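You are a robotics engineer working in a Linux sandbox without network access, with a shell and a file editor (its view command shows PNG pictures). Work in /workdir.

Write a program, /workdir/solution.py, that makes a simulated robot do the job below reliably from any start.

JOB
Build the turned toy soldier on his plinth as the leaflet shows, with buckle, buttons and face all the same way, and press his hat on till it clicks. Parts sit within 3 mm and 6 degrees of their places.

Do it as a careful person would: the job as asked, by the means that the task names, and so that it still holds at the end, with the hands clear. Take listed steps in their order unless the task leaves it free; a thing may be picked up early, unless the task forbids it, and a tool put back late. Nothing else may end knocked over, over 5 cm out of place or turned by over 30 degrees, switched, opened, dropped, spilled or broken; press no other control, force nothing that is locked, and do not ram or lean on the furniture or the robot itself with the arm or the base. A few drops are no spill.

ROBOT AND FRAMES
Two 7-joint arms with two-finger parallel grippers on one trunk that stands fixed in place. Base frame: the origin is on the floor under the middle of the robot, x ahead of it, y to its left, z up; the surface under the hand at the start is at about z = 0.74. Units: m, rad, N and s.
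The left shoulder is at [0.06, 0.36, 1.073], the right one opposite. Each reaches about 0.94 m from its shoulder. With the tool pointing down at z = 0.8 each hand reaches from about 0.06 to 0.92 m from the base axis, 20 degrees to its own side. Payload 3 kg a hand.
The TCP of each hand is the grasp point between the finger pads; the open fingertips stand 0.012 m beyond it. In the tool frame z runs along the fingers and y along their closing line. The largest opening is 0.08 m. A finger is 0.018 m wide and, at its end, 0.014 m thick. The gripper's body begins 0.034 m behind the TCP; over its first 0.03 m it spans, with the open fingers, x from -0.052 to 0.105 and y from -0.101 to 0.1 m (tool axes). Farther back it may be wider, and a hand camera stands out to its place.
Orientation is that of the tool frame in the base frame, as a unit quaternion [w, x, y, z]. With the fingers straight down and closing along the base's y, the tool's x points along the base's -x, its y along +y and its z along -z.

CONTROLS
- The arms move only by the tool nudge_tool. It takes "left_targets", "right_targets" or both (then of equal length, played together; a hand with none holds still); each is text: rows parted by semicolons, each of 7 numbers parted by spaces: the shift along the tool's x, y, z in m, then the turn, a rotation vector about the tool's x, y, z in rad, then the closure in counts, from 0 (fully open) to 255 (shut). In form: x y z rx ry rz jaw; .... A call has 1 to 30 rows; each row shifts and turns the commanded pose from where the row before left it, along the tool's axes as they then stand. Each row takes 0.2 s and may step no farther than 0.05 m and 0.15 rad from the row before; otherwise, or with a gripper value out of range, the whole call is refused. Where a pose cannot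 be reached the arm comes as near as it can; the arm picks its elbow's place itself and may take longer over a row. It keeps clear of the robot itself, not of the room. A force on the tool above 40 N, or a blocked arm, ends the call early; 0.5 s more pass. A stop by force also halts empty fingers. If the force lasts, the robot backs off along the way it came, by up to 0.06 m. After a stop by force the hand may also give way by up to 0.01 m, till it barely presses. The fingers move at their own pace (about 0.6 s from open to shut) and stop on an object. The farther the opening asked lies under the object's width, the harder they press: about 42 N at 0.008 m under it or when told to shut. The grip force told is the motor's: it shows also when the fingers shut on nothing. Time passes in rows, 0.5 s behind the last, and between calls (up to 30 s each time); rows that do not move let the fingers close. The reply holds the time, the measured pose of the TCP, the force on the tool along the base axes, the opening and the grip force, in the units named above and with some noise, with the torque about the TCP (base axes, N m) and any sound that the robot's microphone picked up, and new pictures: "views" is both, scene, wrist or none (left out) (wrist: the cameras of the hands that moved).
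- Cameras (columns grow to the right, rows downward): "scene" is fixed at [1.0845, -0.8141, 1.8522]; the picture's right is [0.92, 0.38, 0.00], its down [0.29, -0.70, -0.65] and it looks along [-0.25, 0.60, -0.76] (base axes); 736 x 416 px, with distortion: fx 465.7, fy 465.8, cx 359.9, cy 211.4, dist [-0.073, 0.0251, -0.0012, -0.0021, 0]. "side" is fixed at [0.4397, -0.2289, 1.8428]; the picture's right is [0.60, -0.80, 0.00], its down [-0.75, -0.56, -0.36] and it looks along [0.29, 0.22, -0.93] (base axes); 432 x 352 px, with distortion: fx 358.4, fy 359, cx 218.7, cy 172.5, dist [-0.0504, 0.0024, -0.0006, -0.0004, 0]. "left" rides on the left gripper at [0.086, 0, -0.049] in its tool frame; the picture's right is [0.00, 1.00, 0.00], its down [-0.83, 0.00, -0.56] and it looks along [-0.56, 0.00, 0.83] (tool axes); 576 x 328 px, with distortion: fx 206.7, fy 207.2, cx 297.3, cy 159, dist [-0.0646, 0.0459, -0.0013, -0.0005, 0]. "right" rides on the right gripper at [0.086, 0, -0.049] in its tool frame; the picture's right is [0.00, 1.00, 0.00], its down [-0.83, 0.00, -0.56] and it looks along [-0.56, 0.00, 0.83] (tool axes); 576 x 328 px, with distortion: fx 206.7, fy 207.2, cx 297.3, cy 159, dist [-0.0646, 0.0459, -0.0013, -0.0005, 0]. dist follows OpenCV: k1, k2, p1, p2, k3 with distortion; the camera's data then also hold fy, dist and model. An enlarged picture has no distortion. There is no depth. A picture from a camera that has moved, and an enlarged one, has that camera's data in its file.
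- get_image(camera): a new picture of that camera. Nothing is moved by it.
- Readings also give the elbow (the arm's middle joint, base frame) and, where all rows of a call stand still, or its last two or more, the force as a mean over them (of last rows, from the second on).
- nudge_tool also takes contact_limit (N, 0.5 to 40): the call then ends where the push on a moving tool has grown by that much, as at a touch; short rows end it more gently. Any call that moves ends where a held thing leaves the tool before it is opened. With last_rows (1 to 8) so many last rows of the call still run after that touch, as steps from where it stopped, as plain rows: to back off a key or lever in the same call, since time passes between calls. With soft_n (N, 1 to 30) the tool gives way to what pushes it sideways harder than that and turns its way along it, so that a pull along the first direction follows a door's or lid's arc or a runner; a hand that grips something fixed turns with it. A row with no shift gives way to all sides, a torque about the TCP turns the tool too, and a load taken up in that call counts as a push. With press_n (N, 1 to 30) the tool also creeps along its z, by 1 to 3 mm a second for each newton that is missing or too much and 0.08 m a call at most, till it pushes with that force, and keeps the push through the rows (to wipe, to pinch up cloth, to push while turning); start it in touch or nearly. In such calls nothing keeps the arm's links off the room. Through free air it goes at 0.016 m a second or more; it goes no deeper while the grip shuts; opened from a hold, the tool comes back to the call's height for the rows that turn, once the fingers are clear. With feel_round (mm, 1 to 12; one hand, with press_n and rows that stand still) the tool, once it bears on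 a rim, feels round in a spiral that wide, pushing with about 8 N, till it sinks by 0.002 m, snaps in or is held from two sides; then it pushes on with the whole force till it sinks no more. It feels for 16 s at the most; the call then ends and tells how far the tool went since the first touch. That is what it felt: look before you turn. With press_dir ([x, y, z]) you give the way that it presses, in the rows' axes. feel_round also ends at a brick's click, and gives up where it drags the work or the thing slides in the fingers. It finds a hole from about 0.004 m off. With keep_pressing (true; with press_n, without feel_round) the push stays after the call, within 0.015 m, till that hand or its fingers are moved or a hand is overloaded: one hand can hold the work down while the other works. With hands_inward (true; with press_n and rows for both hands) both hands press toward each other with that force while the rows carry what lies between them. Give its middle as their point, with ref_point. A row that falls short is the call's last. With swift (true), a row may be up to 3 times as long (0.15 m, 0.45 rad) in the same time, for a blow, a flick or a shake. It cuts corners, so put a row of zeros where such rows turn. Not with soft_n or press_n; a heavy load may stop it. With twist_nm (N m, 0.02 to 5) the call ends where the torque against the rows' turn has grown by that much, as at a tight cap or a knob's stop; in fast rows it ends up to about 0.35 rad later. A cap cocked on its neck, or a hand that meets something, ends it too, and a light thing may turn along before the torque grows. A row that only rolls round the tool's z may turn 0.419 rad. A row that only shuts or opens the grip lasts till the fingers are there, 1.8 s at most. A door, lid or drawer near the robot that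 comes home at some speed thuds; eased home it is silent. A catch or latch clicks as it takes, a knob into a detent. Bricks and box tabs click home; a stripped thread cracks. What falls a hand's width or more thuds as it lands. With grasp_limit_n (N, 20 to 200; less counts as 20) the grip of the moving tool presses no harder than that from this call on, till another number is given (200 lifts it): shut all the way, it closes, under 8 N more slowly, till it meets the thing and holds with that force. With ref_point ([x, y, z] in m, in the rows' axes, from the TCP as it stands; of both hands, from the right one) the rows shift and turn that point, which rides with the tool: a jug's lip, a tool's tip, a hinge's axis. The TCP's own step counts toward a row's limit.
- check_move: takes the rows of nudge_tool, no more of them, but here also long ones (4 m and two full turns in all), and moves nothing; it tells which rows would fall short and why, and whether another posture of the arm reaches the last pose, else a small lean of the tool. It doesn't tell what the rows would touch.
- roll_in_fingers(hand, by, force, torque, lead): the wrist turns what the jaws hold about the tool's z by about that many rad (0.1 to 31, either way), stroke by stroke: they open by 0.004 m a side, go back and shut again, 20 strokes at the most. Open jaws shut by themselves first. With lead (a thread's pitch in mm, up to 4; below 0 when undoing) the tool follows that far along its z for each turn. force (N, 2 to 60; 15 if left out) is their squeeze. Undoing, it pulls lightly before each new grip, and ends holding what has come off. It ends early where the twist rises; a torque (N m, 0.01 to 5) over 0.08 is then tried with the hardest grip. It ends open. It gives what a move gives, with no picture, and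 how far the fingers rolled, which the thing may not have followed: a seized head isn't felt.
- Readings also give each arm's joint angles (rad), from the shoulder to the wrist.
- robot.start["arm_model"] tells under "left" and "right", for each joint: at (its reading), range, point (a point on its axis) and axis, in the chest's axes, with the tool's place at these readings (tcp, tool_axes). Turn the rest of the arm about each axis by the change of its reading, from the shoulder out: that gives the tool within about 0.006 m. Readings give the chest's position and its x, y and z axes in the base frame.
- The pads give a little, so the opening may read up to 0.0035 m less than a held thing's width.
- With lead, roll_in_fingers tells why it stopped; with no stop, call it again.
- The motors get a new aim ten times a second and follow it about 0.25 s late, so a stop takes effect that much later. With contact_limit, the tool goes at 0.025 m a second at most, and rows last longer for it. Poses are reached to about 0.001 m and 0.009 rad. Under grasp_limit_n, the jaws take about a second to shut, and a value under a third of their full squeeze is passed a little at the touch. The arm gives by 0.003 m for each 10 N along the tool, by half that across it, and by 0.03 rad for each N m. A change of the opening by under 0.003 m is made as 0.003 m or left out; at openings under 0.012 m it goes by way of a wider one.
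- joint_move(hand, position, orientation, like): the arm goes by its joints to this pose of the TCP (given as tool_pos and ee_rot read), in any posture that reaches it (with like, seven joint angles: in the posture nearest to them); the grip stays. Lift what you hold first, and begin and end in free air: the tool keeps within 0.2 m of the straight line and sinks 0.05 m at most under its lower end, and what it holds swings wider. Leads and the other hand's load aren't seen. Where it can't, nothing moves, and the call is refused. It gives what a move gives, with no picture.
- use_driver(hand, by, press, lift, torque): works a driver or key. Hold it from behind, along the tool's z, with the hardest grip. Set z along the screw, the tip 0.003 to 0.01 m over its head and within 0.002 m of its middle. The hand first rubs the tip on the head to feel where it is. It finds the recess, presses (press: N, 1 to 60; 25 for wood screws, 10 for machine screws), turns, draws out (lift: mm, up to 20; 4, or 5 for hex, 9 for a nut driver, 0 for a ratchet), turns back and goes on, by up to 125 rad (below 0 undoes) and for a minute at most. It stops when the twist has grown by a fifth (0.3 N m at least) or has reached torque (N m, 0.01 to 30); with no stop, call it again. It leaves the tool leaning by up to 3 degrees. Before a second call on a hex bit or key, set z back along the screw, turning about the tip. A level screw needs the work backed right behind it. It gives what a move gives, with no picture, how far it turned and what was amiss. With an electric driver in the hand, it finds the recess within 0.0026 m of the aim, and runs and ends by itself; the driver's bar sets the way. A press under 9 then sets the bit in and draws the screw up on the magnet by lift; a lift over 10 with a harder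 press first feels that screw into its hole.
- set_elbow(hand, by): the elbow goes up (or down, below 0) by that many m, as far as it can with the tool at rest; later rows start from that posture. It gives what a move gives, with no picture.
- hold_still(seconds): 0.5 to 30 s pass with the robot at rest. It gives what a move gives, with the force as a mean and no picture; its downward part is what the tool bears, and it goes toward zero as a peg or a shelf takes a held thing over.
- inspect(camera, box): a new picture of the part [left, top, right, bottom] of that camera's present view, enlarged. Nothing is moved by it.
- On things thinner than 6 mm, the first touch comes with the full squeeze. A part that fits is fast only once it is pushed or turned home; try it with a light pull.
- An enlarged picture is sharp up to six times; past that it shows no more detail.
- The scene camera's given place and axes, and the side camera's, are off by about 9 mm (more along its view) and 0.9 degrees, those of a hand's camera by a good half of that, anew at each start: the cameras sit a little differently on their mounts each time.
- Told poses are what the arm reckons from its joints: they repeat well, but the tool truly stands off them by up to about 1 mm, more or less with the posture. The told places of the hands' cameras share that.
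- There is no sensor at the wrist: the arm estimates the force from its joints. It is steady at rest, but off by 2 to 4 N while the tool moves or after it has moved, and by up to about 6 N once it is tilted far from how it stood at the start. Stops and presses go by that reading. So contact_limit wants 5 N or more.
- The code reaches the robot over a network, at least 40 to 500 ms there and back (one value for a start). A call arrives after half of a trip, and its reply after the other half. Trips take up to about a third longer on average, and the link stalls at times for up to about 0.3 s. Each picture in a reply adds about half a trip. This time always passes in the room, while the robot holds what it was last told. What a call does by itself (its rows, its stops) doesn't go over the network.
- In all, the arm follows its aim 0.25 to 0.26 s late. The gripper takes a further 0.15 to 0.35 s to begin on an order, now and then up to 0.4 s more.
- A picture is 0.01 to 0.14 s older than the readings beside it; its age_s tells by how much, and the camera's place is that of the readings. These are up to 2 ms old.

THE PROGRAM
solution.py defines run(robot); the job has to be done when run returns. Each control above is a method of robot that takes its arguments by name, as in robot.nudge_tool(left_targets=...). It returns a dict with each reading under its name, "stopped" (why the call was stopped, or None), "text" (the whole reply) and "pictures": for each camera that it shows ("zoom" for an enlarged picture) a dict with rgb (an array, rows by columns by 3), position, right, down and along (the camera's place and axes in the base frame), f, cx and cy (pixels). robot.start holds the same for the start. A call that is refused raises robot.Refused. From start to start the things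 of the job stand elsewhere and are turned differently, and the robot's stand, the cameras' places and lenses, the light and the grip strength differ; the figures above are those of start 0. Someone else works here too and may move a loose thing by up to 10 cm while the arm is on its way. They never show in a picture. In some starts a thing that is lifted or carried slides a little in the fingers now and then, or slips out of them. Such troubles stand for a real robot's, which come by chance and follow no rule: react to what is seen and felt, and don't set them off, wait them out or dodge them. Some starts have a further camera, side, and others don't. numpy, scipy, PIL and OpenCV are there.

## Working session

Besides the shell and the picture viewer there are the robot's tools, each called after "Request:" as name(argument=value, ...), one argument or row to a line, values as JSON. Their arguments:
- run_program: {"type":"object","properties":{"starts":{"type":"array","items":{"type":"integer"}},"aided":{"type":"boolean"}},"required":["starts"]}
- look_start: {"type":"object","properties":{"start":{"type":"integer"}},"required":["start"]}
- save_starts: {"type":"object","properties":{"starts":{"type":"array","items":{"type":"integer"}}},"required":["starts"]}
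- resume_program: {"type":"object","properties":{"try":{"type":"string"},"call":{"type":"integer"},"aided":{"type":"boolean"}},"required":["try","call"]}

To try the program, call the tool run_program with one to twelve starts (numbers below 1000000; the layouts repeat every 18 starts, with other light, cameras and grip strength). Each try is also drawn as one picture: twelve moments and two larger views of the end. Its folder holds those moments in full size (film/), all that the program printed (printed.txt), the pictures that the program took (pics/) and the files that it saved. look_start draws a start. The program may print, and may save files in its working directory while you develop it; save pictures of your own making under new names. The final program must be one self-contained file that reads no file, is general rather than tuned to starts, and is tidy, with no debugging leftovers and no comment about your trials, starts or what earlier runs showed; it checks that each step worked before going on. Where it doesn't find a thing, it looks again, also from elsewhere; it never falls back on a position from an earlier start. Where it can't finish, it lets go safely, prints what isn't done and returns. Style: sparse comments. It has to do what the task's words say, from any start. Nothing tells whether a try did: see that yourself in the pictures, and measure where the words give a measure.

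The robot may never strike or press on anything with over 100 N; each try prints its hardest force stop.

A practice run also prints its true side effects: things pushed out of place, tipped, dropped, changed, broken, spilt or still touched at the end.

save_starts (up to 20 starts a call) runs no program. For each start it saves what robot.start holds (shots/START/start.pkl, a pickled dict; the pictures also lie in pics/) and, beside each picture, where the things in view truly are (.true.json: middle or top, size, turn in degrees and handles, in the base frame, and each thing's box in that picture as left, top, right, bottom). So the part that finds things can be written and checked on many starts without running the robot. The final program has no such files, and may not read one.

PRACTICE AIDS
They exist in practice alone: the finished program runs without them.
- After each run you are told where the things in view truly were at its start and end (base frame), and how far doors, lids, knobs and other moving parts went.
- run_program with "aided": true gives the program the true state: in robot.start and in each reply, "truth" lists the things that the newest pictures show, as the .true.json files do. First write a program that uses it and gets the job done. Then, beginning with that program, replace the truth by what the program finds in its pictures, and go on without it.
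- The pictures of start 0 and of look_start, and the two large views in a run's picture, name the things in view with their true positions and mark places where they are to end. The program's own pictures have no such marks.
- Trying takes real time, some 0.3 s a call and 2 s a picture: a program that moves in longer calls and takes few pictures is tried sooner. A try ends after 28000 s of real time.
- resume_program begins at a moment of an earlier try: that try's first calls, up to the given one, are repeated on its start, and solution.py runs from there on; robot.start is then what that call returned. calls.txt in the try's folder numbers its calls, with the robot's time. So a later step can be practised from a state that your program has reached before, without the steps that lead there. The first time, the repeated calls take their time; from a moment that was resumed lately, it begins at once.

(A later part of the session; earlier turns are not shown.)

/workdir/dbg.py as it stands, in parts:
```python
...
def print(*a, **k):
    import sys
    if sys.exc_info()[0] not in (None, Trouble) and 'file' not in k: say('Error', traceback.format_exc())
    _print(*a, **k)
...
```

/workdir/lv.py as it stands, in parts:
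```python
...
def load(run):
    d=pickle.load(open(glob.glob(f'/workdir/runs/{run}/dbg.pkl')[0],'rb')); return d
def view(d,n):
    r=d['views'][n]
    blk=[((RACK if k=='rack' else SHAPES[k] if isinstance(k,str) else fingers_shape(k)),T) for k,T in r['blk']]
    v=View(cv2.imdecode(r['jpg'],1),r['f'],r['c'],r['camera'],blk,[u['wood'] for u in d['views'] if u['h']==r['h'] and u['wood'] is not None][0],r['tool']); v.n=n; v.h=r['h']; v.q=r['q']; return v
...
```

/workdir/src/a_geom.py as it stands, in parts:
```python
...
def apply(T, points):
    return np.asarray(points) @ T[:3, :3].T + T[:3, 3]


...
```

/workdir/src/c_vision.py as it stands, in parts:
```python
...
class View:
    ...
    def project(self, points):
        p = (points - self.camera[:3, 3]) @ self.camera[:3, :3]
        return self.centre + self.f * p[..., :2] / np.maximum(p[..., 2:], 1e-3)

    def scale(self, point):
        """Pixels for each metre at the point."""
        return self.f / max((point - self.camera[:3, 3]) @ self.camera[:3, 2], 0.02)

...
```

```bash
cd /workdir; cat src/e2_find.py; cat lv.py; cat dbg.py
```

```text
# ---------------------------------------------------------------- finding things

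def table_tint(view):
    tints = view.tints()
    uv = view.project(lattice((0.2, 0.5, 0), 0.005) + (0.73, 0, TABLE))
    tints = sample(tints, uv[view.inside(uv)][None])[0]
    return np.median(tints[tints[:, 0] < np.percentile(tints[:, 0], 30) + 0.15], axis=0)


def chart(views, paint, points):
    """How likely the paint is at each of a grid of points."""
    total, count = np.zeros(points.shape[:2]), np.zeros(points.shape[:2])
    for view in views:
        uv = view.project(points)
        shown = view.inside(uv)
        total += shown * pick_out(view.paints, paint, uv)
        count += shown
    return total / np.maximum(count, 1)


def plan_grid(z, step, x=(0.5, 1.02), y=(-0.72, 0.8)):
    X, Y = np.meshgrid(np.arange(*x, step), np.arange(*y, step), indexing="ij")
    return np.dstack([X, Y, np.full(X.shape, z)])


def find_top(views):
    """The outline of the table's top, which ends at a wall on the left."""
    grid = plan_grid(TABLE, 0.004, (0.44, 1.04), (-0.9, 0.9))
    wood = (chart(views, WOOD, grid) + chart(views, MAT, grid) > 0.6).astype(np.uint8)
    wood = cv2.morphologyEx(cv2.morphologyEx(wood, cv2.MORPH_CLOSE, np.ones((3, 3))), cv2.MORPH_OPEN, np.ones((7, 7)))
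    patches = cv2.findContours(wood, cv2.RETR_EXTERNAL, cv2.CHAIN_APPROX_SIMPLE)[0]
    j, i = cv2.convexHull(max(patches, key=cv2.contourArea))[:, 0].T
    return grid[i, j, :2]


def within(corners, points):
    """How far inside the convex outline the points lie."""
    sides = unit(np.roll(corners, -1, 0) - corners) @ [[0, 1], [-1, 0]]
    sides *= np.sign(((corners.mean(0) - corners) * sides).sum(1))[:, None]
    return (points[..., :2] @ sides.T - (corners * sides).sum(1)).min(-1)


def find_leaflet(views):
    shape, best = SHAPES["leaflet"], (0, None)
    shifts = lattice((0.06, 0.35, 0), (0.004, 0.006, 1))
    for yaw in np.arange(-12, 13, 3) * DEG:
        T = pose((0.94, 0, TABLE), rot_z(yaw))
        score = edge_match([shape] * len(views), T, views, shifts, 4 * MM) * paint_match(shape, T, views, shifts)
        best = max(best, (score.max(), shifted(T, shifts[score.argmax()])), key=lambda b: b[0])
    T, share = fit([shape] * len(views), best[1], views, [0.01, 0.01, 0.001, 0.003, 0.003, 0.05], np.array([8, 5, 3, 2]) * MM)
    return Thing("leaflet", T, share, berth=0.012)


def find_boards(views):
    grid = plan_grid(TABLE + 0.009, 0.002)
    mat = cv2.morphologyEx((chart(views, MAT, grid) > 0.5).astype(np.uint8), cv2.MORPH_OPEN, np.ones((5, 5)))
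    boards = []
    for contour in sorted(cv2.findContours(mat, cv2.RETR_EXTERNAL, cv2.CHAIN_APPROX_SIMPLE)[0], key=cv2.contourArea)[::-1]:
        (j, i), sides, angle = cv2.minAreaRect(contour)
        if not 0.2 < min(sides) * 0.002 <= max(sides) * 0.002 < 0.33:
            continue
        tries = []
        for kind, quarter in [("body board", 0), ("body board", 1)] + [("head board", k) for k in range(4)]:
            shapes = [SHAPES[kind]] * len(views)
            T = pose((*grid[int(i), int(j), :2], TABLE), rot_z(quarter * np.pi / 2 - angle * DEG))
            shifts = lattice((0.016, 0.016, 0), 0.002)
            T = shifted(T, shifts[edge_match(shapes, T, views, shifts, 2.5 * MM).argmax()])
            T, share = fit(shapes, T, views, [0.01, 0.01, 0.0005, 0.001, 0.001, 0.05], np.array([5, 3, 2, 1.5]) * MM)
            tries.append(Thing(kind, T, share * paint_match(SHAPES[kind], T, views, count=200)[0], berth=0.0))
        boards.append(max(tries, key=lambda t: t.score))
    return boards


def refitted(thing, views):
    """The board or leaflet at the place nearby where its outline agrees best with the views."""
    flat, shapes = thing.kind in FLAT, [thing.shape] * len(views)
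    shifts = lattice((0.016 * flat, 0.016 * flat, 0), 0.002)
    T = shifted(thing.T, shifts[edge_match(shapes, thing.T, views, shifts, 1.5 * MM, 400).argmax()])
    doubt = [0.01, 0.01, 0.0003, 0.001, 0.001 if flat else 0.02, 0.05]
    T, share = fit(shapes, T, views, doubt, np.array([6, 4, 2.5, 1.5]) * MM, 1 * MM)
    return Thing(thing.kind, T, share * paint_match(thing.shape, T, views, count=200)[0], berth=thing.berth)


def ground_points(view, uv, z):
    rays = np.c_[(uv - view.centre) / view.f, np.ones(len(uv))] @ view.camera[:3, :3].T
    return view.camera[:3, 3] + rays * ((z - view.camera[2, 3]) / np.minimum(rays[:, 2], -0.05))[:, None]


def clues(views, paint, room, spacing, anyhow):
    """Places on the table, a little apart, where the views show a patch of the paint that nothing known explains."""
    places = []
    for view in views:
        size = max(3, int(0.005 * view.scale(ground_points(view, view.centre[None], TABLE)[0])))
        patch = cv2.blur((view.paints[paint] > 0.9).astype(np.float32), (size, size)) > 0.85
        depth = cv2.distanceTransform(patch.astype(np.uint8), cv2.DIST_L2, 3)[::size // 2 + 1, ::size // 2 + 1]
        uv = np.argwhere(depth)[:, ::-1] * (size // 2 + 1.0)
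        points = ground_points(view, uv, TABLE - 0.01)
        keep = np.flatnonzero(within(room.top, points) > 0.008)
        known = [t for t in room.things if t.kind not in FLAT and (not anyhow or paint in t.shape.spots[:, 7])]
        for shape, T in view.blockers + [(t.shape, t.T) for t in known]:
            keep = keep[~hidden(points[keep], view.camera[:3, 3], shape, T, 4 * MM)]
        places.append(np.c_[ground_points(view, uv[keep], TABLE + 0.02), depth[depth > 0][keep] / size])
    places, chosen = np.concatenate(places), []
    while len(places):
        chosen.append(places[places[:, 3].argmax(), :3])
        places = places[np.linalg.norm(places[:, :3] - chosen[-1], axis=1) > spacing]
    return chosen


def views_of(point, radius, views, most=3):
    """The views that show the ball round the point best."""
    probes = point + radius * np.array([(0, 0, 0), (1, 0, 0), (-1, 0, 0), (0, 1, 0), (0, -1, 0), (0, 0, 1)])
    worth = []
    for view in views:
        shown = view.inside(view.project(probes))
        for shape, T in view.blockers if shown.any() else ():
            shown &= ~hidden(probes, view.camera[:3, 3], shape, T, 0.0)
        worth.append((shown.mean() > 0.6) * shown.mean() ** 2 * view.scale(point))
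    return [views[k] for k in np.argsort(worth)[::-1][:most] if worth[k] > 0.4 * max(worth)]


def rest_turns(kind, tilts, spins):
    for tilt, spin in itertools.product(tilts, spins):
        if tilt % 180 or kind == "yoke":
            yaws = np.arange(0, 180 if kind in ("leg", "yoke") and tilt <= 90 else 360, 15)
        else:
            yaws = [0]
        yield from (rot_z(yaw * DEG) @ rot_x(tilt * DEG) @ rot_z(spin * DEG) for yaw in yaws)


def resting(shape, R, place, height=TABLE):
    return pose((*(place - R @ shape.middle)[:2], height - (shape.edges[:, :3] @ R[2]).min()), R)


def likeness(shape, T, views, tolerance, shifts=np.zeros((1, 3)), count=200):
    return edge_match([shape] * len(views), T, views, shifts, tolerance, count) * paint_match(shape, T, views, shifts, count)


def best_spin(kind, T, views, tolerance):
    """The part turned about its own axis to where it looks as in the pictures."""
    if not KINDS[kind].fold or kind == "yoke":
        return T
    turns = [T @ pose(R=rot_z(a * DEG)) for a in np.arange(0, 360 / KINDS[kind].fold, 10)]
    return max(turns, key=lambda t: likeness(SHAPES[kind], t, views, tolerance)[0])


def stands_out(kind, T, views):
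    """The share of the part's surroundings in the views that has not its own paint."""
    same = []
    for view in views:
        uv = view.project(apply(T, SHAPES[kind].edges[:, :3]))
        hull = cv2.convexHull(uv.astype(np.float32))[:, 0]
        hull = np.r_[hull, hull[:1]]
        way = np.r_[0, np.cumsum(np.linalg.norm(np.diff(hull, axis=0), axis=1))]
        ring = np.c_[[np.interp(np.linspace(0, way[-1], 40), way, c) for c in hull.T]].T
        ring += unit(ring - ring.mean(0)) * 0.004 * view.scale(T[:3, 3])
        same.extend(pick_out(view.paints, KINDS[kind].paint, ring[view.inside(ring)]) > 0.9)
    return 1 - np.mean(same) if same else 0.0


def search(kind, place, views, tilts, heights=None, spins=(0,)):
    """The part of that kind that agrees best with the views, near the place."""
    shape, tries = SHAPES[kind], []
    reach = 0.012 + 0.4 * shape.size
    heights = (0, 0.009, 0.017)[:2 + (kind == "brim")] if heights is None else heights
    shifts = np.concatenate([lattice((reach, reach, 0), 0.0025) + z * UP for z in heights])
    for R in rest_turns(kind, tilts, spins):
        T = resting(shape, R, place)
        score = paint_match(shape, T, views, shifts, 50)
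        likely = shifts[score > max(0.4, 0.7 * score.max())]
        if len(likely):
            score = score[score > max(0.4, 0.7 * score.max())] * edge_match([shape] * len(views), T, views, likely, 2 * MM)
            tries.append((score.max(), shifted(T, likely[score.argmax()])))
    tries.sort(key=lambda t: -t[0])
    unlike = [t for t in tries if angle_between(t[1][:3, 2], tries[0][1][:3, 2]) > 0.8]
    found = [Thing(kind, None, 0.0)]
    for score, T in tries[:1] + unlike[:1]:
        if score > max(0.2, 0.6 * tries[0][0]):
            shapes, doubt = [shape] * len(views), [0.01, 0.01, 0.003, 0.1, 0.1, 0.2]
            T = fit(shapes, T, views, doubt, np.array([4, 2.5]) * MM, 1 * MM)[0]
            T = best_spin(kind, T, views, 1.2 * MM)
            T, share = fit(shapes, T, views, doubt, np.array([2.5, 1.5, 1]) * MM, 1 * MM)
            found.append(Thing(kind, T, share * paint_match(shape, T, views, count=200)[0] * stands_out(kind, T, views) ** 2))
    return max(found, key=lambda thing: thing.score)


def pin_down(thing, views, thorough=False):
    """The pose of a loose part from close views, whichever way it lies."""
    kind = KINDS[thing.kind]
    tilts = kind.tilts + (11, 22) * (kind.bands[0][2] > 30) + kind.fallen * bool(thorough or thing.T[2, 2] < 0.8)
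    found = search(thing.kind, thing.middle, views, tilts, spins=range(0, 360 // kind.fold, 30) if thorough else (0,))
    tries = [Thing(thing.kind, None, 0.0)]
    for T in [thing.T] + [found.T] * (found.T is not None):
        shapes, doubt = [thing.shape] * len(views), [0.01, 0.01, 0.003, 0.1, 0.1, 0.1]
        T = fit(shapes, T, views, doubt, np.array([3, 2, 1.2]) * MM, 0.3 * MM)[0]
        T = best_spin(thing.kind, T, views, 0.6 * MM)
        T, share = fit(shapes, T, views, doubt, np.array([1.5, 1, 0.6, 0.4]) * MM, 0.3 * MM)
        tries.append(Thing(thing.kind, T, share * paint_match(thing.shape, T, views, count=200)[0]))
    best = max(tries, key=lambda t: t.score)
    if best.score < 0.5 and kind.fold and len(views) > 1 and not thorough:
        return pin_down(thing, views, True)
    return best


def still_there(thing, views):
    near = views_of(thing.middle, 0.012, views)
    return bool(near) and likeness(thing.shape, thing.T, near, 1.5 * MM, lattice((0.003, 0.003, 0.003), 0.0015)).max() > 0.35


def overlap(a, b):
    depth = min(u.shape.distance(apply(inv(u.T) @ v.T, v.shape.spots[::7, :3] * 0.8 + 0.2 * v.shape.middle)).min()
                for u, v in ((a, b), (b, a)))
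    return depth < -2 * MM or np.linalg.norm((a.middle - b.middle)[:2]) < 0.01


def find_parts(views, room, wanted, fallen=False, anyhow=False):
    """Adds to the room the wanted parts that the views show, the large ones first."""
    for group in LOOKALIKES:
        seen = []
        for kind in set(group) & set(wanted):
            tilts = ANY_TILT if anyhow else KINDS[kind].tilts + fallen * KINDS[kind].fallen
            for place in clues(views, KINDS[kind].paint, room, max(0.022, SHAPES[kind].size), anyhow):
                near = views_of(place, 0.012, views)
                if near:
                    seen.append(search(kind, place, near, tilts, (0, 0.009, 0.021, 0.037) if anyhow else None))
        for thing in sorted(seen, key=lambda t: -t.score):
            if thing.score > 0.22 and thing.kind in wanted and not any(overlap(thing, t) for t in room.things if t.kind in KINDS):
                wanted.remove(thing.kind)
                room.things.append(thing)
from dev import *
def load(run):
    d=pickle.load(open(glob.glob(f'/workdir/runs/{run}/dbg.pkl')[0],'rb')); return d
def view(d,n):
    r=d['views'][n]
    blk=[((RACK if k=='rack' else SHAPES[k] if isinstance(k,str) else fingers_shape(k)),T) for k,T in r['blk']]
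    v=View(cv2.imdecode(r['jpg'],1),r['f'],r['c'],r['camera'],blk,[u['wood'] for u in d['views'] if u['h']==r['h'] and u['wood'] is not None][0],r['tool']); v.n=n; v.h=r['h']; v.q=r['q']; return v
def asm(spec):
    th=[Thing(k,T) for k,T,s in spec]; return Assembly(th,[t for t,(k,T,s) in zip(th,spec) if s])
if __name__=='__main__':
    d=load(sys.argv[1]); ims=[]
    for a in sys.argv[2:]:
        if a[0]=='v': ims.append(overlay(view(d,int(a[1:])),[])); continue
        typ,kind,ns,T0,T,sc=d['log'][int(a)]
        for n in ns[-int(os.environ.get('N',3)):]:
            im=overlay(view(d,n),[(SHAPES[kind] if isinstance(kind,str) else asm(kind),T)] if T is not None else [],n=int(os.environ.get('P',150))); cv2.putText(im,f'{a} v{n} {sc:.2f}',(5,20),0,.6,(255,255,255),2); ims.append(im)
    mont(ims,'v/o.png',int(os.environ.get('C',3)),float(os.environ.get('S',.75)))


# ================= development only
import pickle, time, traceback
np.set_printoptions(precision=1, suppress=True, linewidth=200)
ALL = []; LOG = []; VIEWS = []; NOTE = open('log.txt', 'w'); CLOCK = [0.0]
def say(*a):
    print(f'{CLOCK[0]:6.1f}', *a, file=NOTE, flush=True)
def _wrap(owner, name, after=None, before=None):
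    f = getattr(owner, name) if isinstance(owner, type) else owner[name]
    def g(*a, **k):
        if before: before(*a, **k)
        r = f(*a, **k)
        if after: after(r, *a, **k)
        return r
    setattr(owner, name, g) if isinstance(owner, type) else owner.__setitem__(name, g)
def _blk(v):
    out = []
    for sh, T in v.blockers:
        n = [k for k, s in SHAPES.items() if s is sh] or (['rack'] if sh is RACK else [round(2e3 * (abs(sh.solids[0].frame[1, 3]) - 0.007))])
        out.append((n[0], T))
    return out
def _pic(v, h, *a, **k):
    v.n = len(VIEWS); ALL[:] = ALL[-6:] + [v]; VIEWS.append(dict(jpg=cv2.imencode('.png', v.rgb)[1], f=v.f, c=v.centre, camera=v.camera, tool=v.tool, wood=v.wood, blk=_blk(v), h=h.name, q=h.q, t=CLOCK[0]))
_wrap(Hand, 'picture', _pic)
def _note(h, reply):
    h.force = np.array(reply[h.name + '_wrist_force']); CLOCK[0] = reply['clock']; r = reply['stopped']
    if r: say('  STOP', h.name, r[:90])
    for line in reply['text'].splitlines():
        if any(w in line.lower() for w in ('click', 'thud', 'sound', 'heard', 'short')) and CLOCK[0] > 0: say('  TEXT', line[:200])
_wrap(Hand, 'note', before=_note)
def _delta(T, T0, axes=np.eye(3)): return f'd {axes.T @ (T[:3,3]-T0[:3,3])*1e3} r {axes.T @ rotvec(T[:3,:3]@T0[:3,:3].T)/DEG}'
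def _meas(r, th, views, doubt, slack=0, axes=np.eye(3), *a):
    ns = [getattr(v, 'n', None) or [u.n for u in ALL if u.rgb is v.rgb][0] for v in views]
    LOG.append(('measure', th.kind if th.kind in KINDS else th.shape.spec, ns, th.T, r[0], r[1]))
    m = pose(th.shape.middle)
    say('  measure', len(LOG) - 1, th.kind, ns, f'{r[1]:.2f}', _delta(r[0] @ m, (th.T if th.kind in KINDS else np.eye(4)) @ m, axes))
QUIET = [0]
_wrap(globals(), 'measure', lambda *a, **k: QUIET[0] or _meas(*a, **k))
def _held(r, th, view, usual):
    QUIET[0] = 0; LOG.append(('held', th.kind, [view.n], th.T, r[0], r[1])); m = pose(th.shape.middle)
    say('  held', len(LOG) - 1, th.kind, [view.n], f'{r[1]:.2f}', _delta(r[0] @ m, th.T @ m, view.tool[:3, :3]))
_wrap(globals(), 'measure_held', _held, lambda *a: QUIET.__setitem__(0, 1))
class Spy:
    def __init__(self, robot): self.robot = robot
    def __getattr__(self, n): return getattr(self.robot, n)
    def joint_move(self, **k):
        h = [h for h in JOB[0].hands if h.name == k['hand']][0]; q0 = h.q
        try: r = self.robot.joint_move(**k)
        except self.robot.Refused as e:
            say('REFUSED', str(e)[:100], k['hand'], q0.round(2).tolist(), np.round(k['like'], 2).tolist(), np.round(k['position'], 3).tolist()); raise
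        q = np.array(r[k['hand'] + '_joint angles'])
        if abs(q - k['like']).max() > .12 or r['stopped']: say('  ASTRAY', k['hand'], q0.round(2).tolist(), np.round(k['like'], 2).tolist(), q.round(2).tolist(), r[k['hand'] + '_tool_pos'])
        return r
def _route(r, h, goal): len(r) > 1 and say('  route', len(r), f'{time.process_time() - CPU[0]:.1f}s', bool(h.load), [(T[:3, 3] * 1e3).round().tolist() for T in h.chain.forward(np.r_[[h.q], r])[0]])
CPU = [0]
_wrap(Hand, 'route', _route, lambda *a: CPU.__setitem__(0, time.process_time()))
_print = print
def print(*a, **k):
    import sys
    if sys.exc_info()[0] not in (None, Trouble) and 'file' not in k: say('Error', traceback.format_exc())
    _print(*a, **k)
def _pin(r, th, views, *a):
    LOG.append(('pin', th.kind, [v.n for v in views], th.T, r.T, r.score))
    say('  pin', len(LOG) - 1, th.kind, [v.n for v in views], f'{r.score:.2f}', *((r.middle * 1e3, f'tilt {angle_between(r.T[:3,2],UP)/DEG:.1f} yaw {heading(r.T[:3,0])/DEG:.1f}') if r.T is not None else ()))
_wrap(globals(), 'pin_down', _pin)
def _glide(r, h, *goals, **k):
    if 'contact_limit' in k or 'press_n' in k :
        say('  glide', k or '', 'tcp', h.tcp[:3, 3] * 1e3, 'miss', _delta(h.tcp, goals[-1]), 'F', h.force, f'w {h.width*1e3:.1f}')
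_wrap(Hand, 'glide', _glide)
def _home(r, h, goal, point=np.zeros(3)): say('  homed', (apply(h.tcp, point) - apply(goal, point)) * 1e3, 'F', h.force)
_wrap(Hand, 'home_in', _home)
def _plan(r, h, th, *a):
    say('PLAN', h.name, th.kind, None if r is None else f'cost {r.cost:.2f} rough {r.rough} w {r.grips.width*1e3:.0f} open {r.opening*1e3:.0f} toolz {(th.T@r.take)[:3,2].round(2).tolist()} -> {(r.end@r.grip)[:3,2].round(2).tolist()} end {r.end[:3,3]*1e3}')
_wrap(globals(), 'plan_step', _plan); _wrap(globals(), 'plan_shift', _plan)
for _n in [n for n in vars(Job) if not n.startswith('_') and n not in ('use', 'built', 'loose', 'seat', 'shift_stack', 'stack', 'nearest_hand', 'builder', 'over_seat', 'close_in', 'lift', 'keep_to', 'locate_stack', 'check_hold', 'build', 'height', 'lower')]:
    _wrap(Job, _n, before=lambda *a, _n=_n, **k: say(_n, *[x.kind for x in a if hasattr(x, 'kind')]))
def _stock(r, job, *a):
    say('  wall', job.room.wall, *[f'\n      {t.kind} {t.score:.2f} {t.middle*1e3} tilt {angle_between(t.T[:3,2],UP)/DEG:.0f}' for t in job.room.things if not t.built or t.kind == 'plinth'])
_wrap(Job, 'take_stock', _stock)
JOB = []
def _asm(r, a, things, shown): a.spec = [(t.kind, t.T.copy(), t in shown) for t in things]
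_wrap(Assembly, '__init__', _asm)
_wrap(globals(), 'seat_error', lambda r, th, seat: say(f'  seat error {th.kind} {r[0]*1e3:.1f} {r[1]*1e3:.1f} {r[2]/DEG:.1f}') if r[0] < .02 else 0)
_wrap(globals(), 'plan_onward', lambda r, h, *a: say('ONWARD', r and (r.cost, r.end[:3, 3] * 1e3)))
def _open(r, h, w, **k): say(f'  open {w*1e3:.0f} -> {h.width*1e3:.1f}') if w < .079 else 0
_wrap(Hand, 'open_to', _open)
_wrap(Job, '__init__', lambda r, j, robot: JOB.append(j))
def _trouble(self, *a):
    say('TROUBLE', *a); Exception.__init__(self, *a)
Trouble.__init__ = _trouble
_run = run
def run(robot):
    t0 = time.time(); c0 = time.process_time()
    try:
        _run(Spy(robot))
    except Exception:
        say(traceback.format_exc()); print(traceback.format_exc()[-300:])
    finally:
        print(f'done {JOB[0].done} clock {CLOCK[0]:.0f} real {time.time()-t0:.0f} cpu {time.process_time()-c0:.0f} views {len(VIEWS)}')
        pickle.dump(dict(log=LOG, views=VIEWS, things=[(t.kind, t.T, t.built, t.berth) for t in JOB[0].room.things], mounts=[h.mount for h in JOB[0].hands]), open('dbg.pkl', 'wb'))
_wrap(globals(), 'measure_spin', lambda r, th, v: (QUIET.__setitem__(0, 0), LOG.append(('spin', th.kind, [[u.n for u in ALL if u.rgb is v[0].rgb][0]], th.T, th.T @ pose(R=rot_z(r[0])), r[1])), say(f'  spin {len(LOG) - 1} {th.kind} {r[0]/DEG:.1f} share {r[1]:.2f} yaw {heading(th.T[:3,0])/DEG + r[0]/DEG:.1f}')), lambda *a: QUIET.__setitem__(0, 1))
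_wrap(Job, 'face_error', lambda r, *a: say(f'  FACE {r/DEG:.1f}'))
_wrap(globals(), 'refitted', lambda r, th, v: say(f'  refit {th.kind} {len(v)} {r.score:.2f}', _delta(r.T, th.T)) if len(v) < 6 else 0)
```

```bash
cd /workdir; sed -n 215,297p runs/044_start5036/log.txt | cut -c1-220; ls runs/044_start5036 runs/044_start5036/film; S=0.9 P=60 python3 lv.py 044_start5036 67 75 86 201 202
```

```text
 406.1 do_step belt
 406.1 study belt
 410.7   pin 65 belt [77] 0.74 [698.3 264.1 753.1] tilt 0.1 yaw 32.9
 418.8   pin 66 belt [77, 78] 0.79 [698.1 264.1 753.1] tilt 0.1 yaw 32.9
 427.6   pin 67 belt [77, 78, 79] 0.80 [698.  264.  752.9] tilt 0.1 yaw 32.9
 427.6 PLAN left belt cost 0.70 rough False w 49 open 59 toolz [-0.0, -0.0, -1.0] -> [-0.0, -0.0, -1.0] end [699.9   0.1 840.2]
 427.6 grasp belt
 435.5   open 59 -> 58.8
 437.8   measure 68 belt [80] 0.80 d [ 0.1 -0.2 -0.3] r [0.2 0.  0. ]
 437.8   measure 69 belt [80] 0.80 d [ 0.  0. -0.] r [0. 0. 0.]
 440.0   glide {'step': 0.005, 'contact_limit': 9} tcp [697.7 264.2 779.9] miss d [-0.1 -0.1 -0.9] r [-0.2 -0.1  0. ] F [-1.3 -0.3  1.3] w 58.8
 440.7   homed [ 0.   0.  -0.6] F [-1.3 -0.2  1.3]
 442.3   glide {'step': 0.003, 'contact_limit': 7} tcp [697.8 264.5 766.4] miss d [ 0.1  0.2 -0.9] r [-0.2 -0.1  0. ] F [-0.3  0.5  0.8] w 58.8
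 443.9   glide {'step': 0.0012, 'contact_limit': 7} tcp [697.3 264.5 761.6] miss d [-0.4  0.5 -0.1] r [-0.2 -0.1  0. ] F [-0.6 -0.1  1. ] w 58.8
 444.9   measure 70 belt [80, 81] 0.79 d [-0.1 -0.1  0. ] r [0.1 0.1 0. ]
 444.9   measure 71 belt [81] 0.78 d [-0.1 -0.1  0. ] r [-0.  0.  0.]
 446.8   open 0 -> 47.9
 449.5 build_in belt
 450.6   held 72 belt [82] 0.80 d [-0.5  0.  -0.6] r [-0.2  0.4  0.2]
 450.6   route 2 0.7s True [[698.0, 264.0, 792.0], [699.0, 106.0, 930.0], [700.0, 0.0, 889.0]]
 455.0   ASTRAY left [0.52, 0.59, -0.17, 1.6, 0.13, 0.98, 0.43] [0.55, 0.78, -0.05, 1.38, 0.05, 0.98, -0.35] [0.52, 0.78, -0.01, 1.37, 0.01, 0.99, -0.33] [0.7002, -0.0008, 0.8888]
 457.1   STOP left stopped (left hand): the held thing left the tool; the commanded pose is now the measured 
 457.1 TROUBLE the part has slipped out of the fingers
 457.1 regain
 457.1 free_hands
 459.5   open 59 -> 59.4
 459.5 survey
 459.5 scan
 478.9 find_plinth
 478.9 take_stock
 478.9   wall 0.6280000000000013 
      leaflet 0.83 [1013.4  -29.4  864.3] tilt 0 
      plinth 1.00 [699.9   0.1 787. ] tilt 0 
      chest 0.67 [868.2 188.1 772.1] tilt 1 
      yoke 0.91 [858.  291.3 759.5] tilt 0 
      hat 0.71 [ 703.5 -322.6  759. ] tilt 1 
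      brim 0.83 [ 676.  -394.8  757. ] tilt 8 
      head 0.65 [ 571.4 -161.9  765.6] tilt 0 
      arm 0.77 [ 845.5 -192.5  757.3] tilt 85 
      arm 0.56 [ 932.3 -426.   746.7] tilt 85 
      plume 0.69 [ 758.7 -369.1  767.5] tilt 1 
      head board 0.75 [ 756.9 -314.7  758.5] tilt 0 
      body board 0.82 [752.2 272.7 743.6] tilt 0 
      belt 0.80 [758.4  88.  744.8] tilt 0
 478.9 do_step belt
 478.9 study belt
 498.5   pin 73 belt [95] 0.72 [757.7  88.  743.7] tilt 0.0 yaw -139.6
 498.5   route 2 0.4s False [[758.0, 87.0, 820.0], [758.0, 87.0, 900.0], [759.0, 89.0, 819.0]]
 508.1   pin 74 belt [95, 96] 0.74 [757.8  88.  743.9] tilt 0.1 yaw -139.6
 514.8   pin 75 belt [95, 96, 97] 0.73 [757.8  88.  743.8] tilt 0.2 yaw -139.7
 514.8 PLAN left belt cost 0.92 rough False w 49 open 59 toolz [0.06, -0.34, -0.94] -> [0.23, -0.25, -0.94] end [699.9   0.1 840.2]
 514.8 grasp belt
 521.1   open 59 -> 59.1
 523.3   measure 76 belt [98] 0.77 d [-0.1  0.  -0.6] r [-0.1  0.   0.1]
 523.3   measure 77 belt [98] 0.77 d [-0. -0. -0.] r [-0. -0.  0.]
 525.5   glide {'step': 0.005, 'contact_limit': 9} tcp [757.3  92.9 772.7] miss d [ 0.2  0.1 -0.2] r [ 0.   0.  -0.1] F [-1.5 -0.1  2.1] w 59.1
 526.2   homed [ 0.2  0.3 -0.2] F [-1.5 -0.1  2.1]
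 527.8   glide {'step': 0.003, 'contact_limit': 7} tcp [758.6  87.4 759.7] miss d [ 0.7 -0.3 -0.3] r [ 0.   0.  -0.1] F [-1.2 -0.8  1.1] w 59.1
 529.3   glide {'step': 0.0012, 'contact_limit': 7} tcp [758.2  86.2 754.5] miss d [ 0.6 -0.2  0.1] r [ 0.   0.  -0.1] F [-2.  -1.1  0.4] w 59.1
 530.4   measure 78 belt [98, 99] 0.76 d [ 0.1  0.  -0.1] r [-0.  -0.1 -0. ]
 530.4   measure 79 belt [99] 0.76 d [ 0.1  0.2 -0. ] r [ 0. -0.  0.]
 531.8   open 0 -> 47.9
 534.5 build_in belt
 535.6   held 80 belt [100] 0.80 d [ 0.3 -0.  -0.5] r [ 0.  -0.1  0.1]
 535.6   route 3 0.3s True [[758.0, 86.0, 784.0], [747.0, 68.0, 886.0], [713.0, 16.0, 900.0], [701.0, -1.0, 891.0]]
 540.9 locate_guide belt
 546.6   measure 81 soldier [101, 102] 0.77 d [ 0.2  0.7 -0.7] r [ 0.  0. -0.]
 546.6   measure 82 soldier [101, 102] 0.92 d [ 0. -0. -0.] r [-0.  0. -0.]
 550.7   held 83 belt [103] 0.82 d [ 0.1 -0.  -0.1] r [-0.   0.1  0.1]
 550.7 start_on belt
 551.9   homed [-0.  -0.1 -0.4] F [0.3 1.2 2. ]
 554.1   glide {'step': 0.001, 'contact_limit': 6} tcp [701.5  -0.8 867.9] miss d [ 0.  -0.2 -0.6] r [ 0.2 -0.2 -0.1] F [-0.6  0.8  1.8] w 47.9
 554.1 push_home belt
 556.0   glide {'step': 0.002, 'contact_limit': 8} tcp [701.7  -0.5 855.8] miss d [0.2 0.1 0.3] r [ 0.2 -0.1 -0.1] F [-0.7  0.8  2.2] w 47.9
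 557.1   held 84 belt [104] 0.75 d [ 0.1  0.  -0. ] r [0.  0.  0.1]
 557.1   seat error belt 0.3 2.9 0.4
 557.1 let_go
 558.7   open 59 -> 58.8
 561.4 check_seat belt belt
 566.5   measure 85 soldier [105, 106] 0.71 d [ 0.1 -0.5 -0. ] r [-0.1  0.  -0. ]
 566.5   measure 86 belt [105] 0.73 d [-0.1  0.1  0.2] r [ 0.1 -0.2 -0.2]
 566.5   seat error belt 0.2 0.2 0.3
 566.5 do_step chest
runs/044_start5036:
calls.txt
dbg.pkl
film
film.png
log.txt
pics
printed.txt
solution.py

runs/044_start5036/film:
00_0s.png
01_35s.png
02_110s.png
03_155s.png
04_222s.png
05_314s.png
06_493s.png
07_679s.png
08_845s.png
09_988s.png
10_1218s.png
11_1357s.png
```

View /workdir/v/o.png

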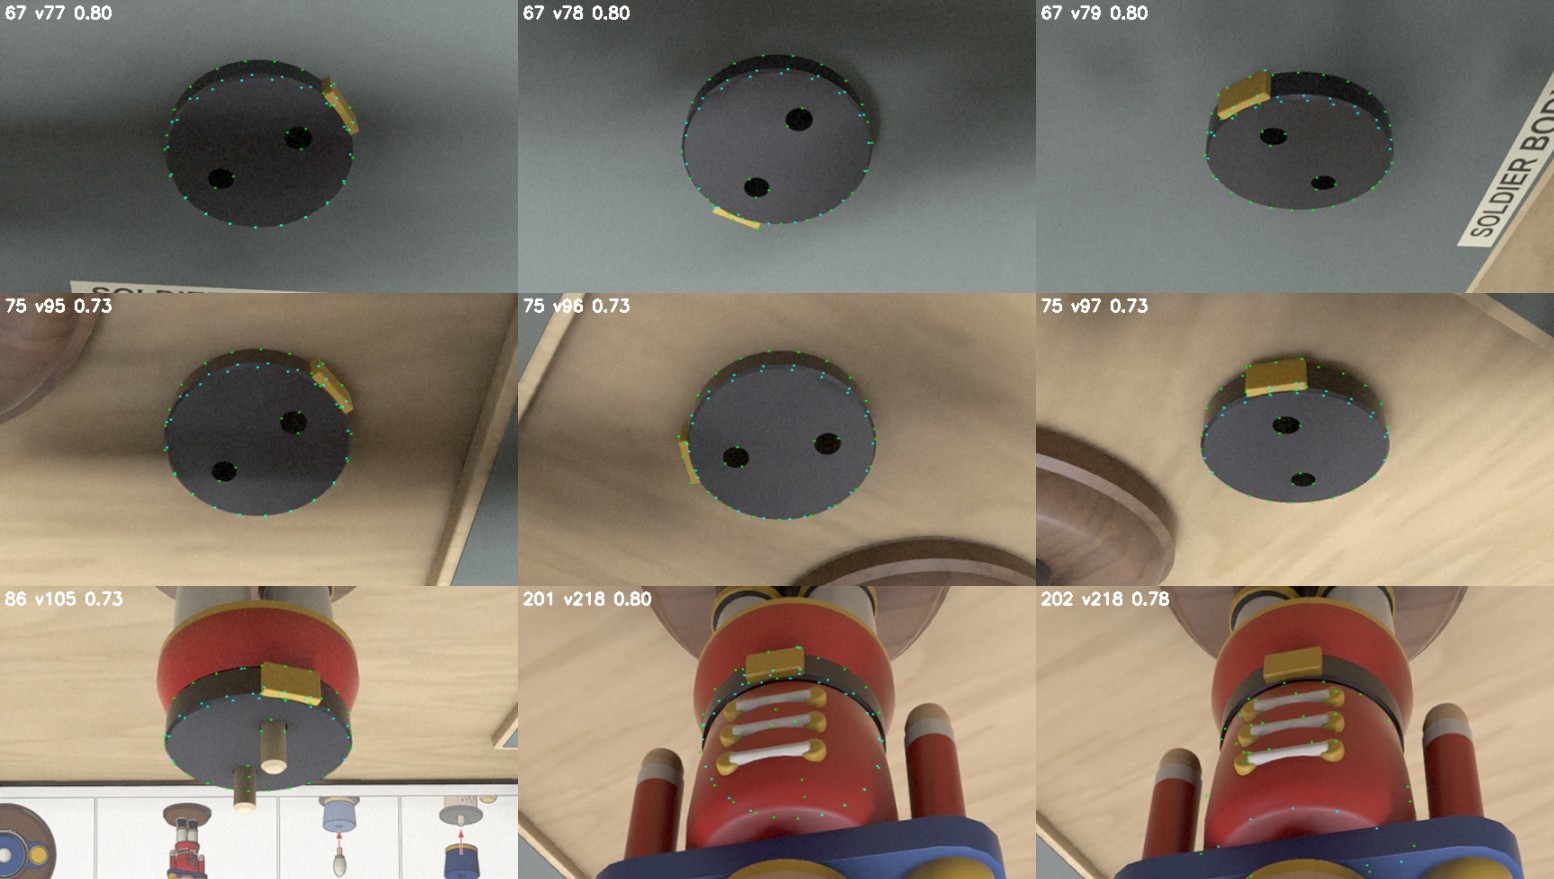

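View /workdir/runs/044_start5036/film.png

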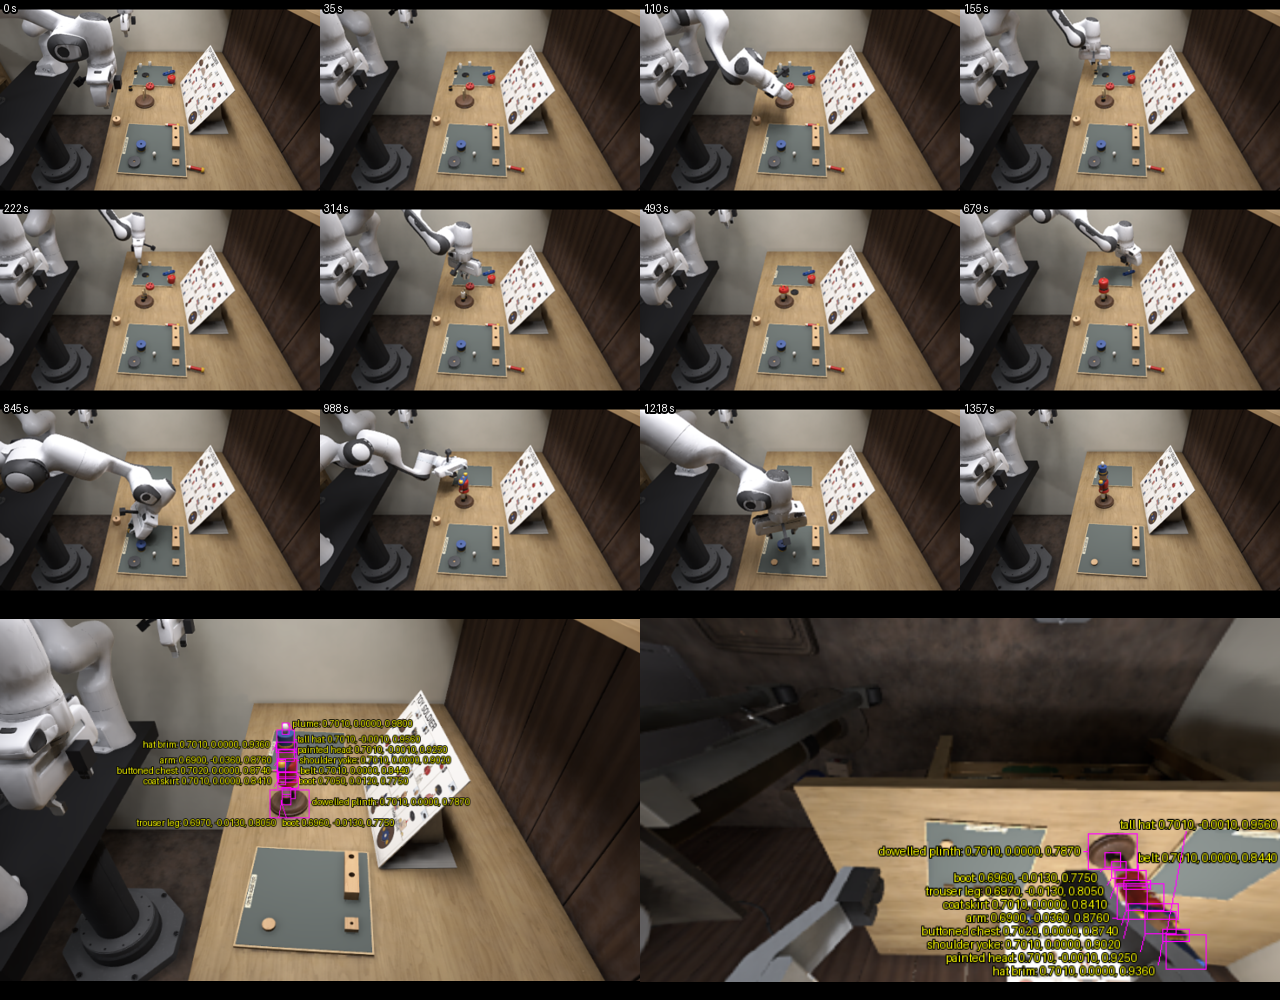

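```bash
cd /workdir; cat > /tmp/a.py <<'E'
from lv import *
d=load('044_start5036')
ims=[]
for idx in (67,75):
    typ,kind,ns,T0,T,sc=d['log'][idx]
    row=[]
    for n in ns:
        v=view(d,n)
        c=v.project(apply(T,[[0,0,0.005]]))[0]; s=v.scale(T[:3,3])*0.03
        M=np.array([[250/s,0,250-c[0]*250/s],[0,250/s,250-c[1]*250/s]])
        im=cv2.warpAffine(v.rgb,M,(500,500),flags=cv2.INTER_CUBIC)
        im=(255*(im/255.)**0.6).astype(np.uint8)
        row.append(im)
    ims.append(np.hstack(row))
from PIL import Image
Image.fromarray(np.vstack(ims)).save('v/belt.png')
E
python3 - < /tmp/a.py; python3 - <<'E'
import json,glob
f=sorted(glob.glob('/workdir/shots/5036/pics/*side.true.json')+glob.glob('/workdir/shots/5036/pics/*scene.true.json'))
print(f)
t=json.load(open(f[0]))
for x in (t if isinstance(t,list) else t.get('things',t)):
    if 'belt' in str(x): print(x)
E
```

```text
['/workdir/shots/5036/pics/000_scene.true.json', '/workdir/shots/5036/pics/000_side.true.json']
{'name': 'belt', 'centre': [0.699, 0.264, 0.753], 'size': [0.049, 0.049, 0.009], 'yaw': 33.0, 'tilt': 0, 'foot_top_z': [0.749, 0.758], 'box': [327, 145, 343, 156]}
```

View /workdir/v/belt.png

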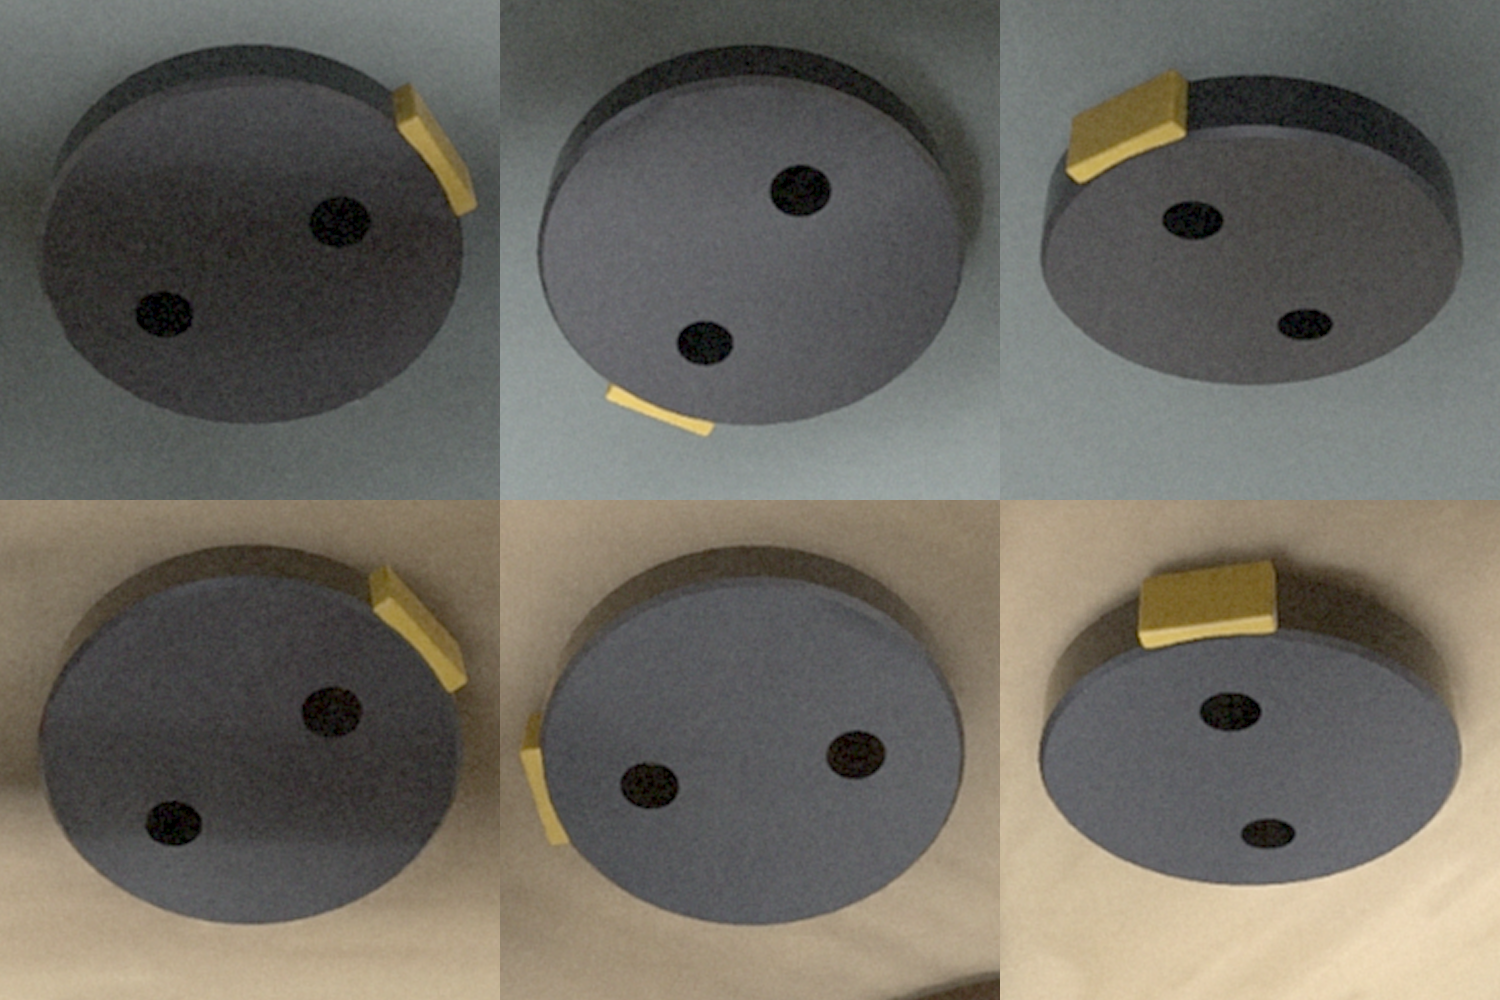

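```bash
cd /workdir; awk '{print}' runs/044_start5036/calls.txt | cut -c1-90 | grep -n " 45[5-9]\.\| 46[0-9]\." | head -20; head -3 runs/044_start5036/calls.txt | cut -c1-120
cp solution.py bak/debug044.py
cat > solution.py <<'E'
def run(robot):
    robot.hold_still(seconds=1)
    for camera in ("scene", "side"):
        for t in robot.get_image(camera=camera).get("truth", []):
            if t["name"] == "belt":
                print(camera, t)
E
```

```text
322:322 455.0 s joint_move
323:323 457.1 s joint_move
324:324 458.2 s hold_still
325:325 459.5 s nudge_tool
326:326 460.5 s nudge_tool
327:327 462.2 s joint_move
328:328 463.3 s hold_still
329:329 463.3 s inspect
330:330 463.4 s inspect
331:331 465.4 s joint_move
332:332 466.4 s hold_still
333:333 466.5 s inspect
334:334 466.6 s inspect
335:335 466.7 s inspect
336:336 466.8 s inspect
1 1.1 s hold_still
2 2.1 s hold_still
3 4.5 s joint_move
```

Request:
resume_program(
  try="044_start5036",
  call=332,
  aided=true,
)

```text
start 5036: the program ran to its end; ended at 468 s after 3 calls; force stops 0; side effects: none; picture: runs/045_start5036/film.png
truly, at the start (base frame, m): dowelled plinth middle [0.703, 0.0, 0.787], turned -109.0 degrees; boot middle [0.612, 0.113, 0.753], turned 117.0 degrees; trouser leg middle [0.66, 0.363, 0.766], turned -84.0 degrees; boot middle [0.632, 0.286, 0.762], turned 171.0 degrees; trouser leg middle [0.726, 0.392, 0.766], turned -116.0 degrees; coat skirt middle [0.73, 0.131, 0.765], turned 112.0 degrees; belt middle [0.699, 0.264, 0.753], turned 33.0 degrees; buttoned chest middle [0.867, 0.188, 0.774], turned -80.0 degrees; shoulder yoke middle [0.858, 0.291, 0.76], turned 30.0 degrees; arm middle [0.844, -0.193, 0.757], turned 80.0 degrees; arm middle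 [0.923, -0.423, 0.752], turned 75.0 degrees; painted head middle [0.57, -0.163, 0.765], turned 152.0 degrees; hat brim middle [0.675, -0.393, 0.759], turned -94.0 degrees; plume middle [0.757, -0.368, 0.768], turned -131.0 degrees; tall hat middle [0.7, -0.322, 0.766], turned 168.0 degrees; soldier head board middle [0.756, -0.314, 0.758], turned -94.0 degrees
truly, at the end (base frame, m): dowelled plinth middle [0.701, 0.0, 0.787], turned -109.0 degrees; boot middle [0.696, -0.013, 0.775], turned 66.0 degrees; trouser leg middle [0.697, -0.013, 0.805], turned -57.0 degrees; boot middle [0.705, 0.012, 0.775], turned -99.0 degrees; trouser leg middle [0.705, 0.012, 0.805], turned -122.0 degrees; coat skirt middle [0.701, 0.0, 0.841], turned 72.0 degrees; belt middle [0.759, 0.087, 0.744], turned 40.0 degrees; buttoned chest middle [0.867, 0.188, 0.774], turned -80.0 degrees; shoulder yoke middle [0.858, 0.291, 0.76], turned 30.0 degrees; arm middle [0.844, -0.193, 0.757], turned 80.0 degrees; arm middle [0.923, -0.423, 0.752], turned 75.0 degrees; painted head middle [0.57, -0.163, 0.765], turned 152.0 degrees; hat brim middle [0.675, -0.393, 0.759], turned -94.0 degrees; plume middle [0.757, -0.368, 0.768], turned -131.0 degrees; tall hat middle [0.7, -0.322, 0.766], turned 168.0 degrees; soldier body board middle [0.752, 0.272, 0.744], turned -94.0 degrees
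scene {'name': 'belt', 'centre': [0.759, 0.087, 0.744], 'size': [0.049, 0.049, 0.009], 'yaw': 40.0, 'tilt': 180, 'foot_top_z': [0.74, 0.749]}
side {'name': 'belt', 'centre': [0.759, 0.087, 0.744], 'size': [0.049, 0.049, 0.009], 'yaw': 40.0, 'tilt': 180, 'foot_top_z': [0.74, 0.749]}
```

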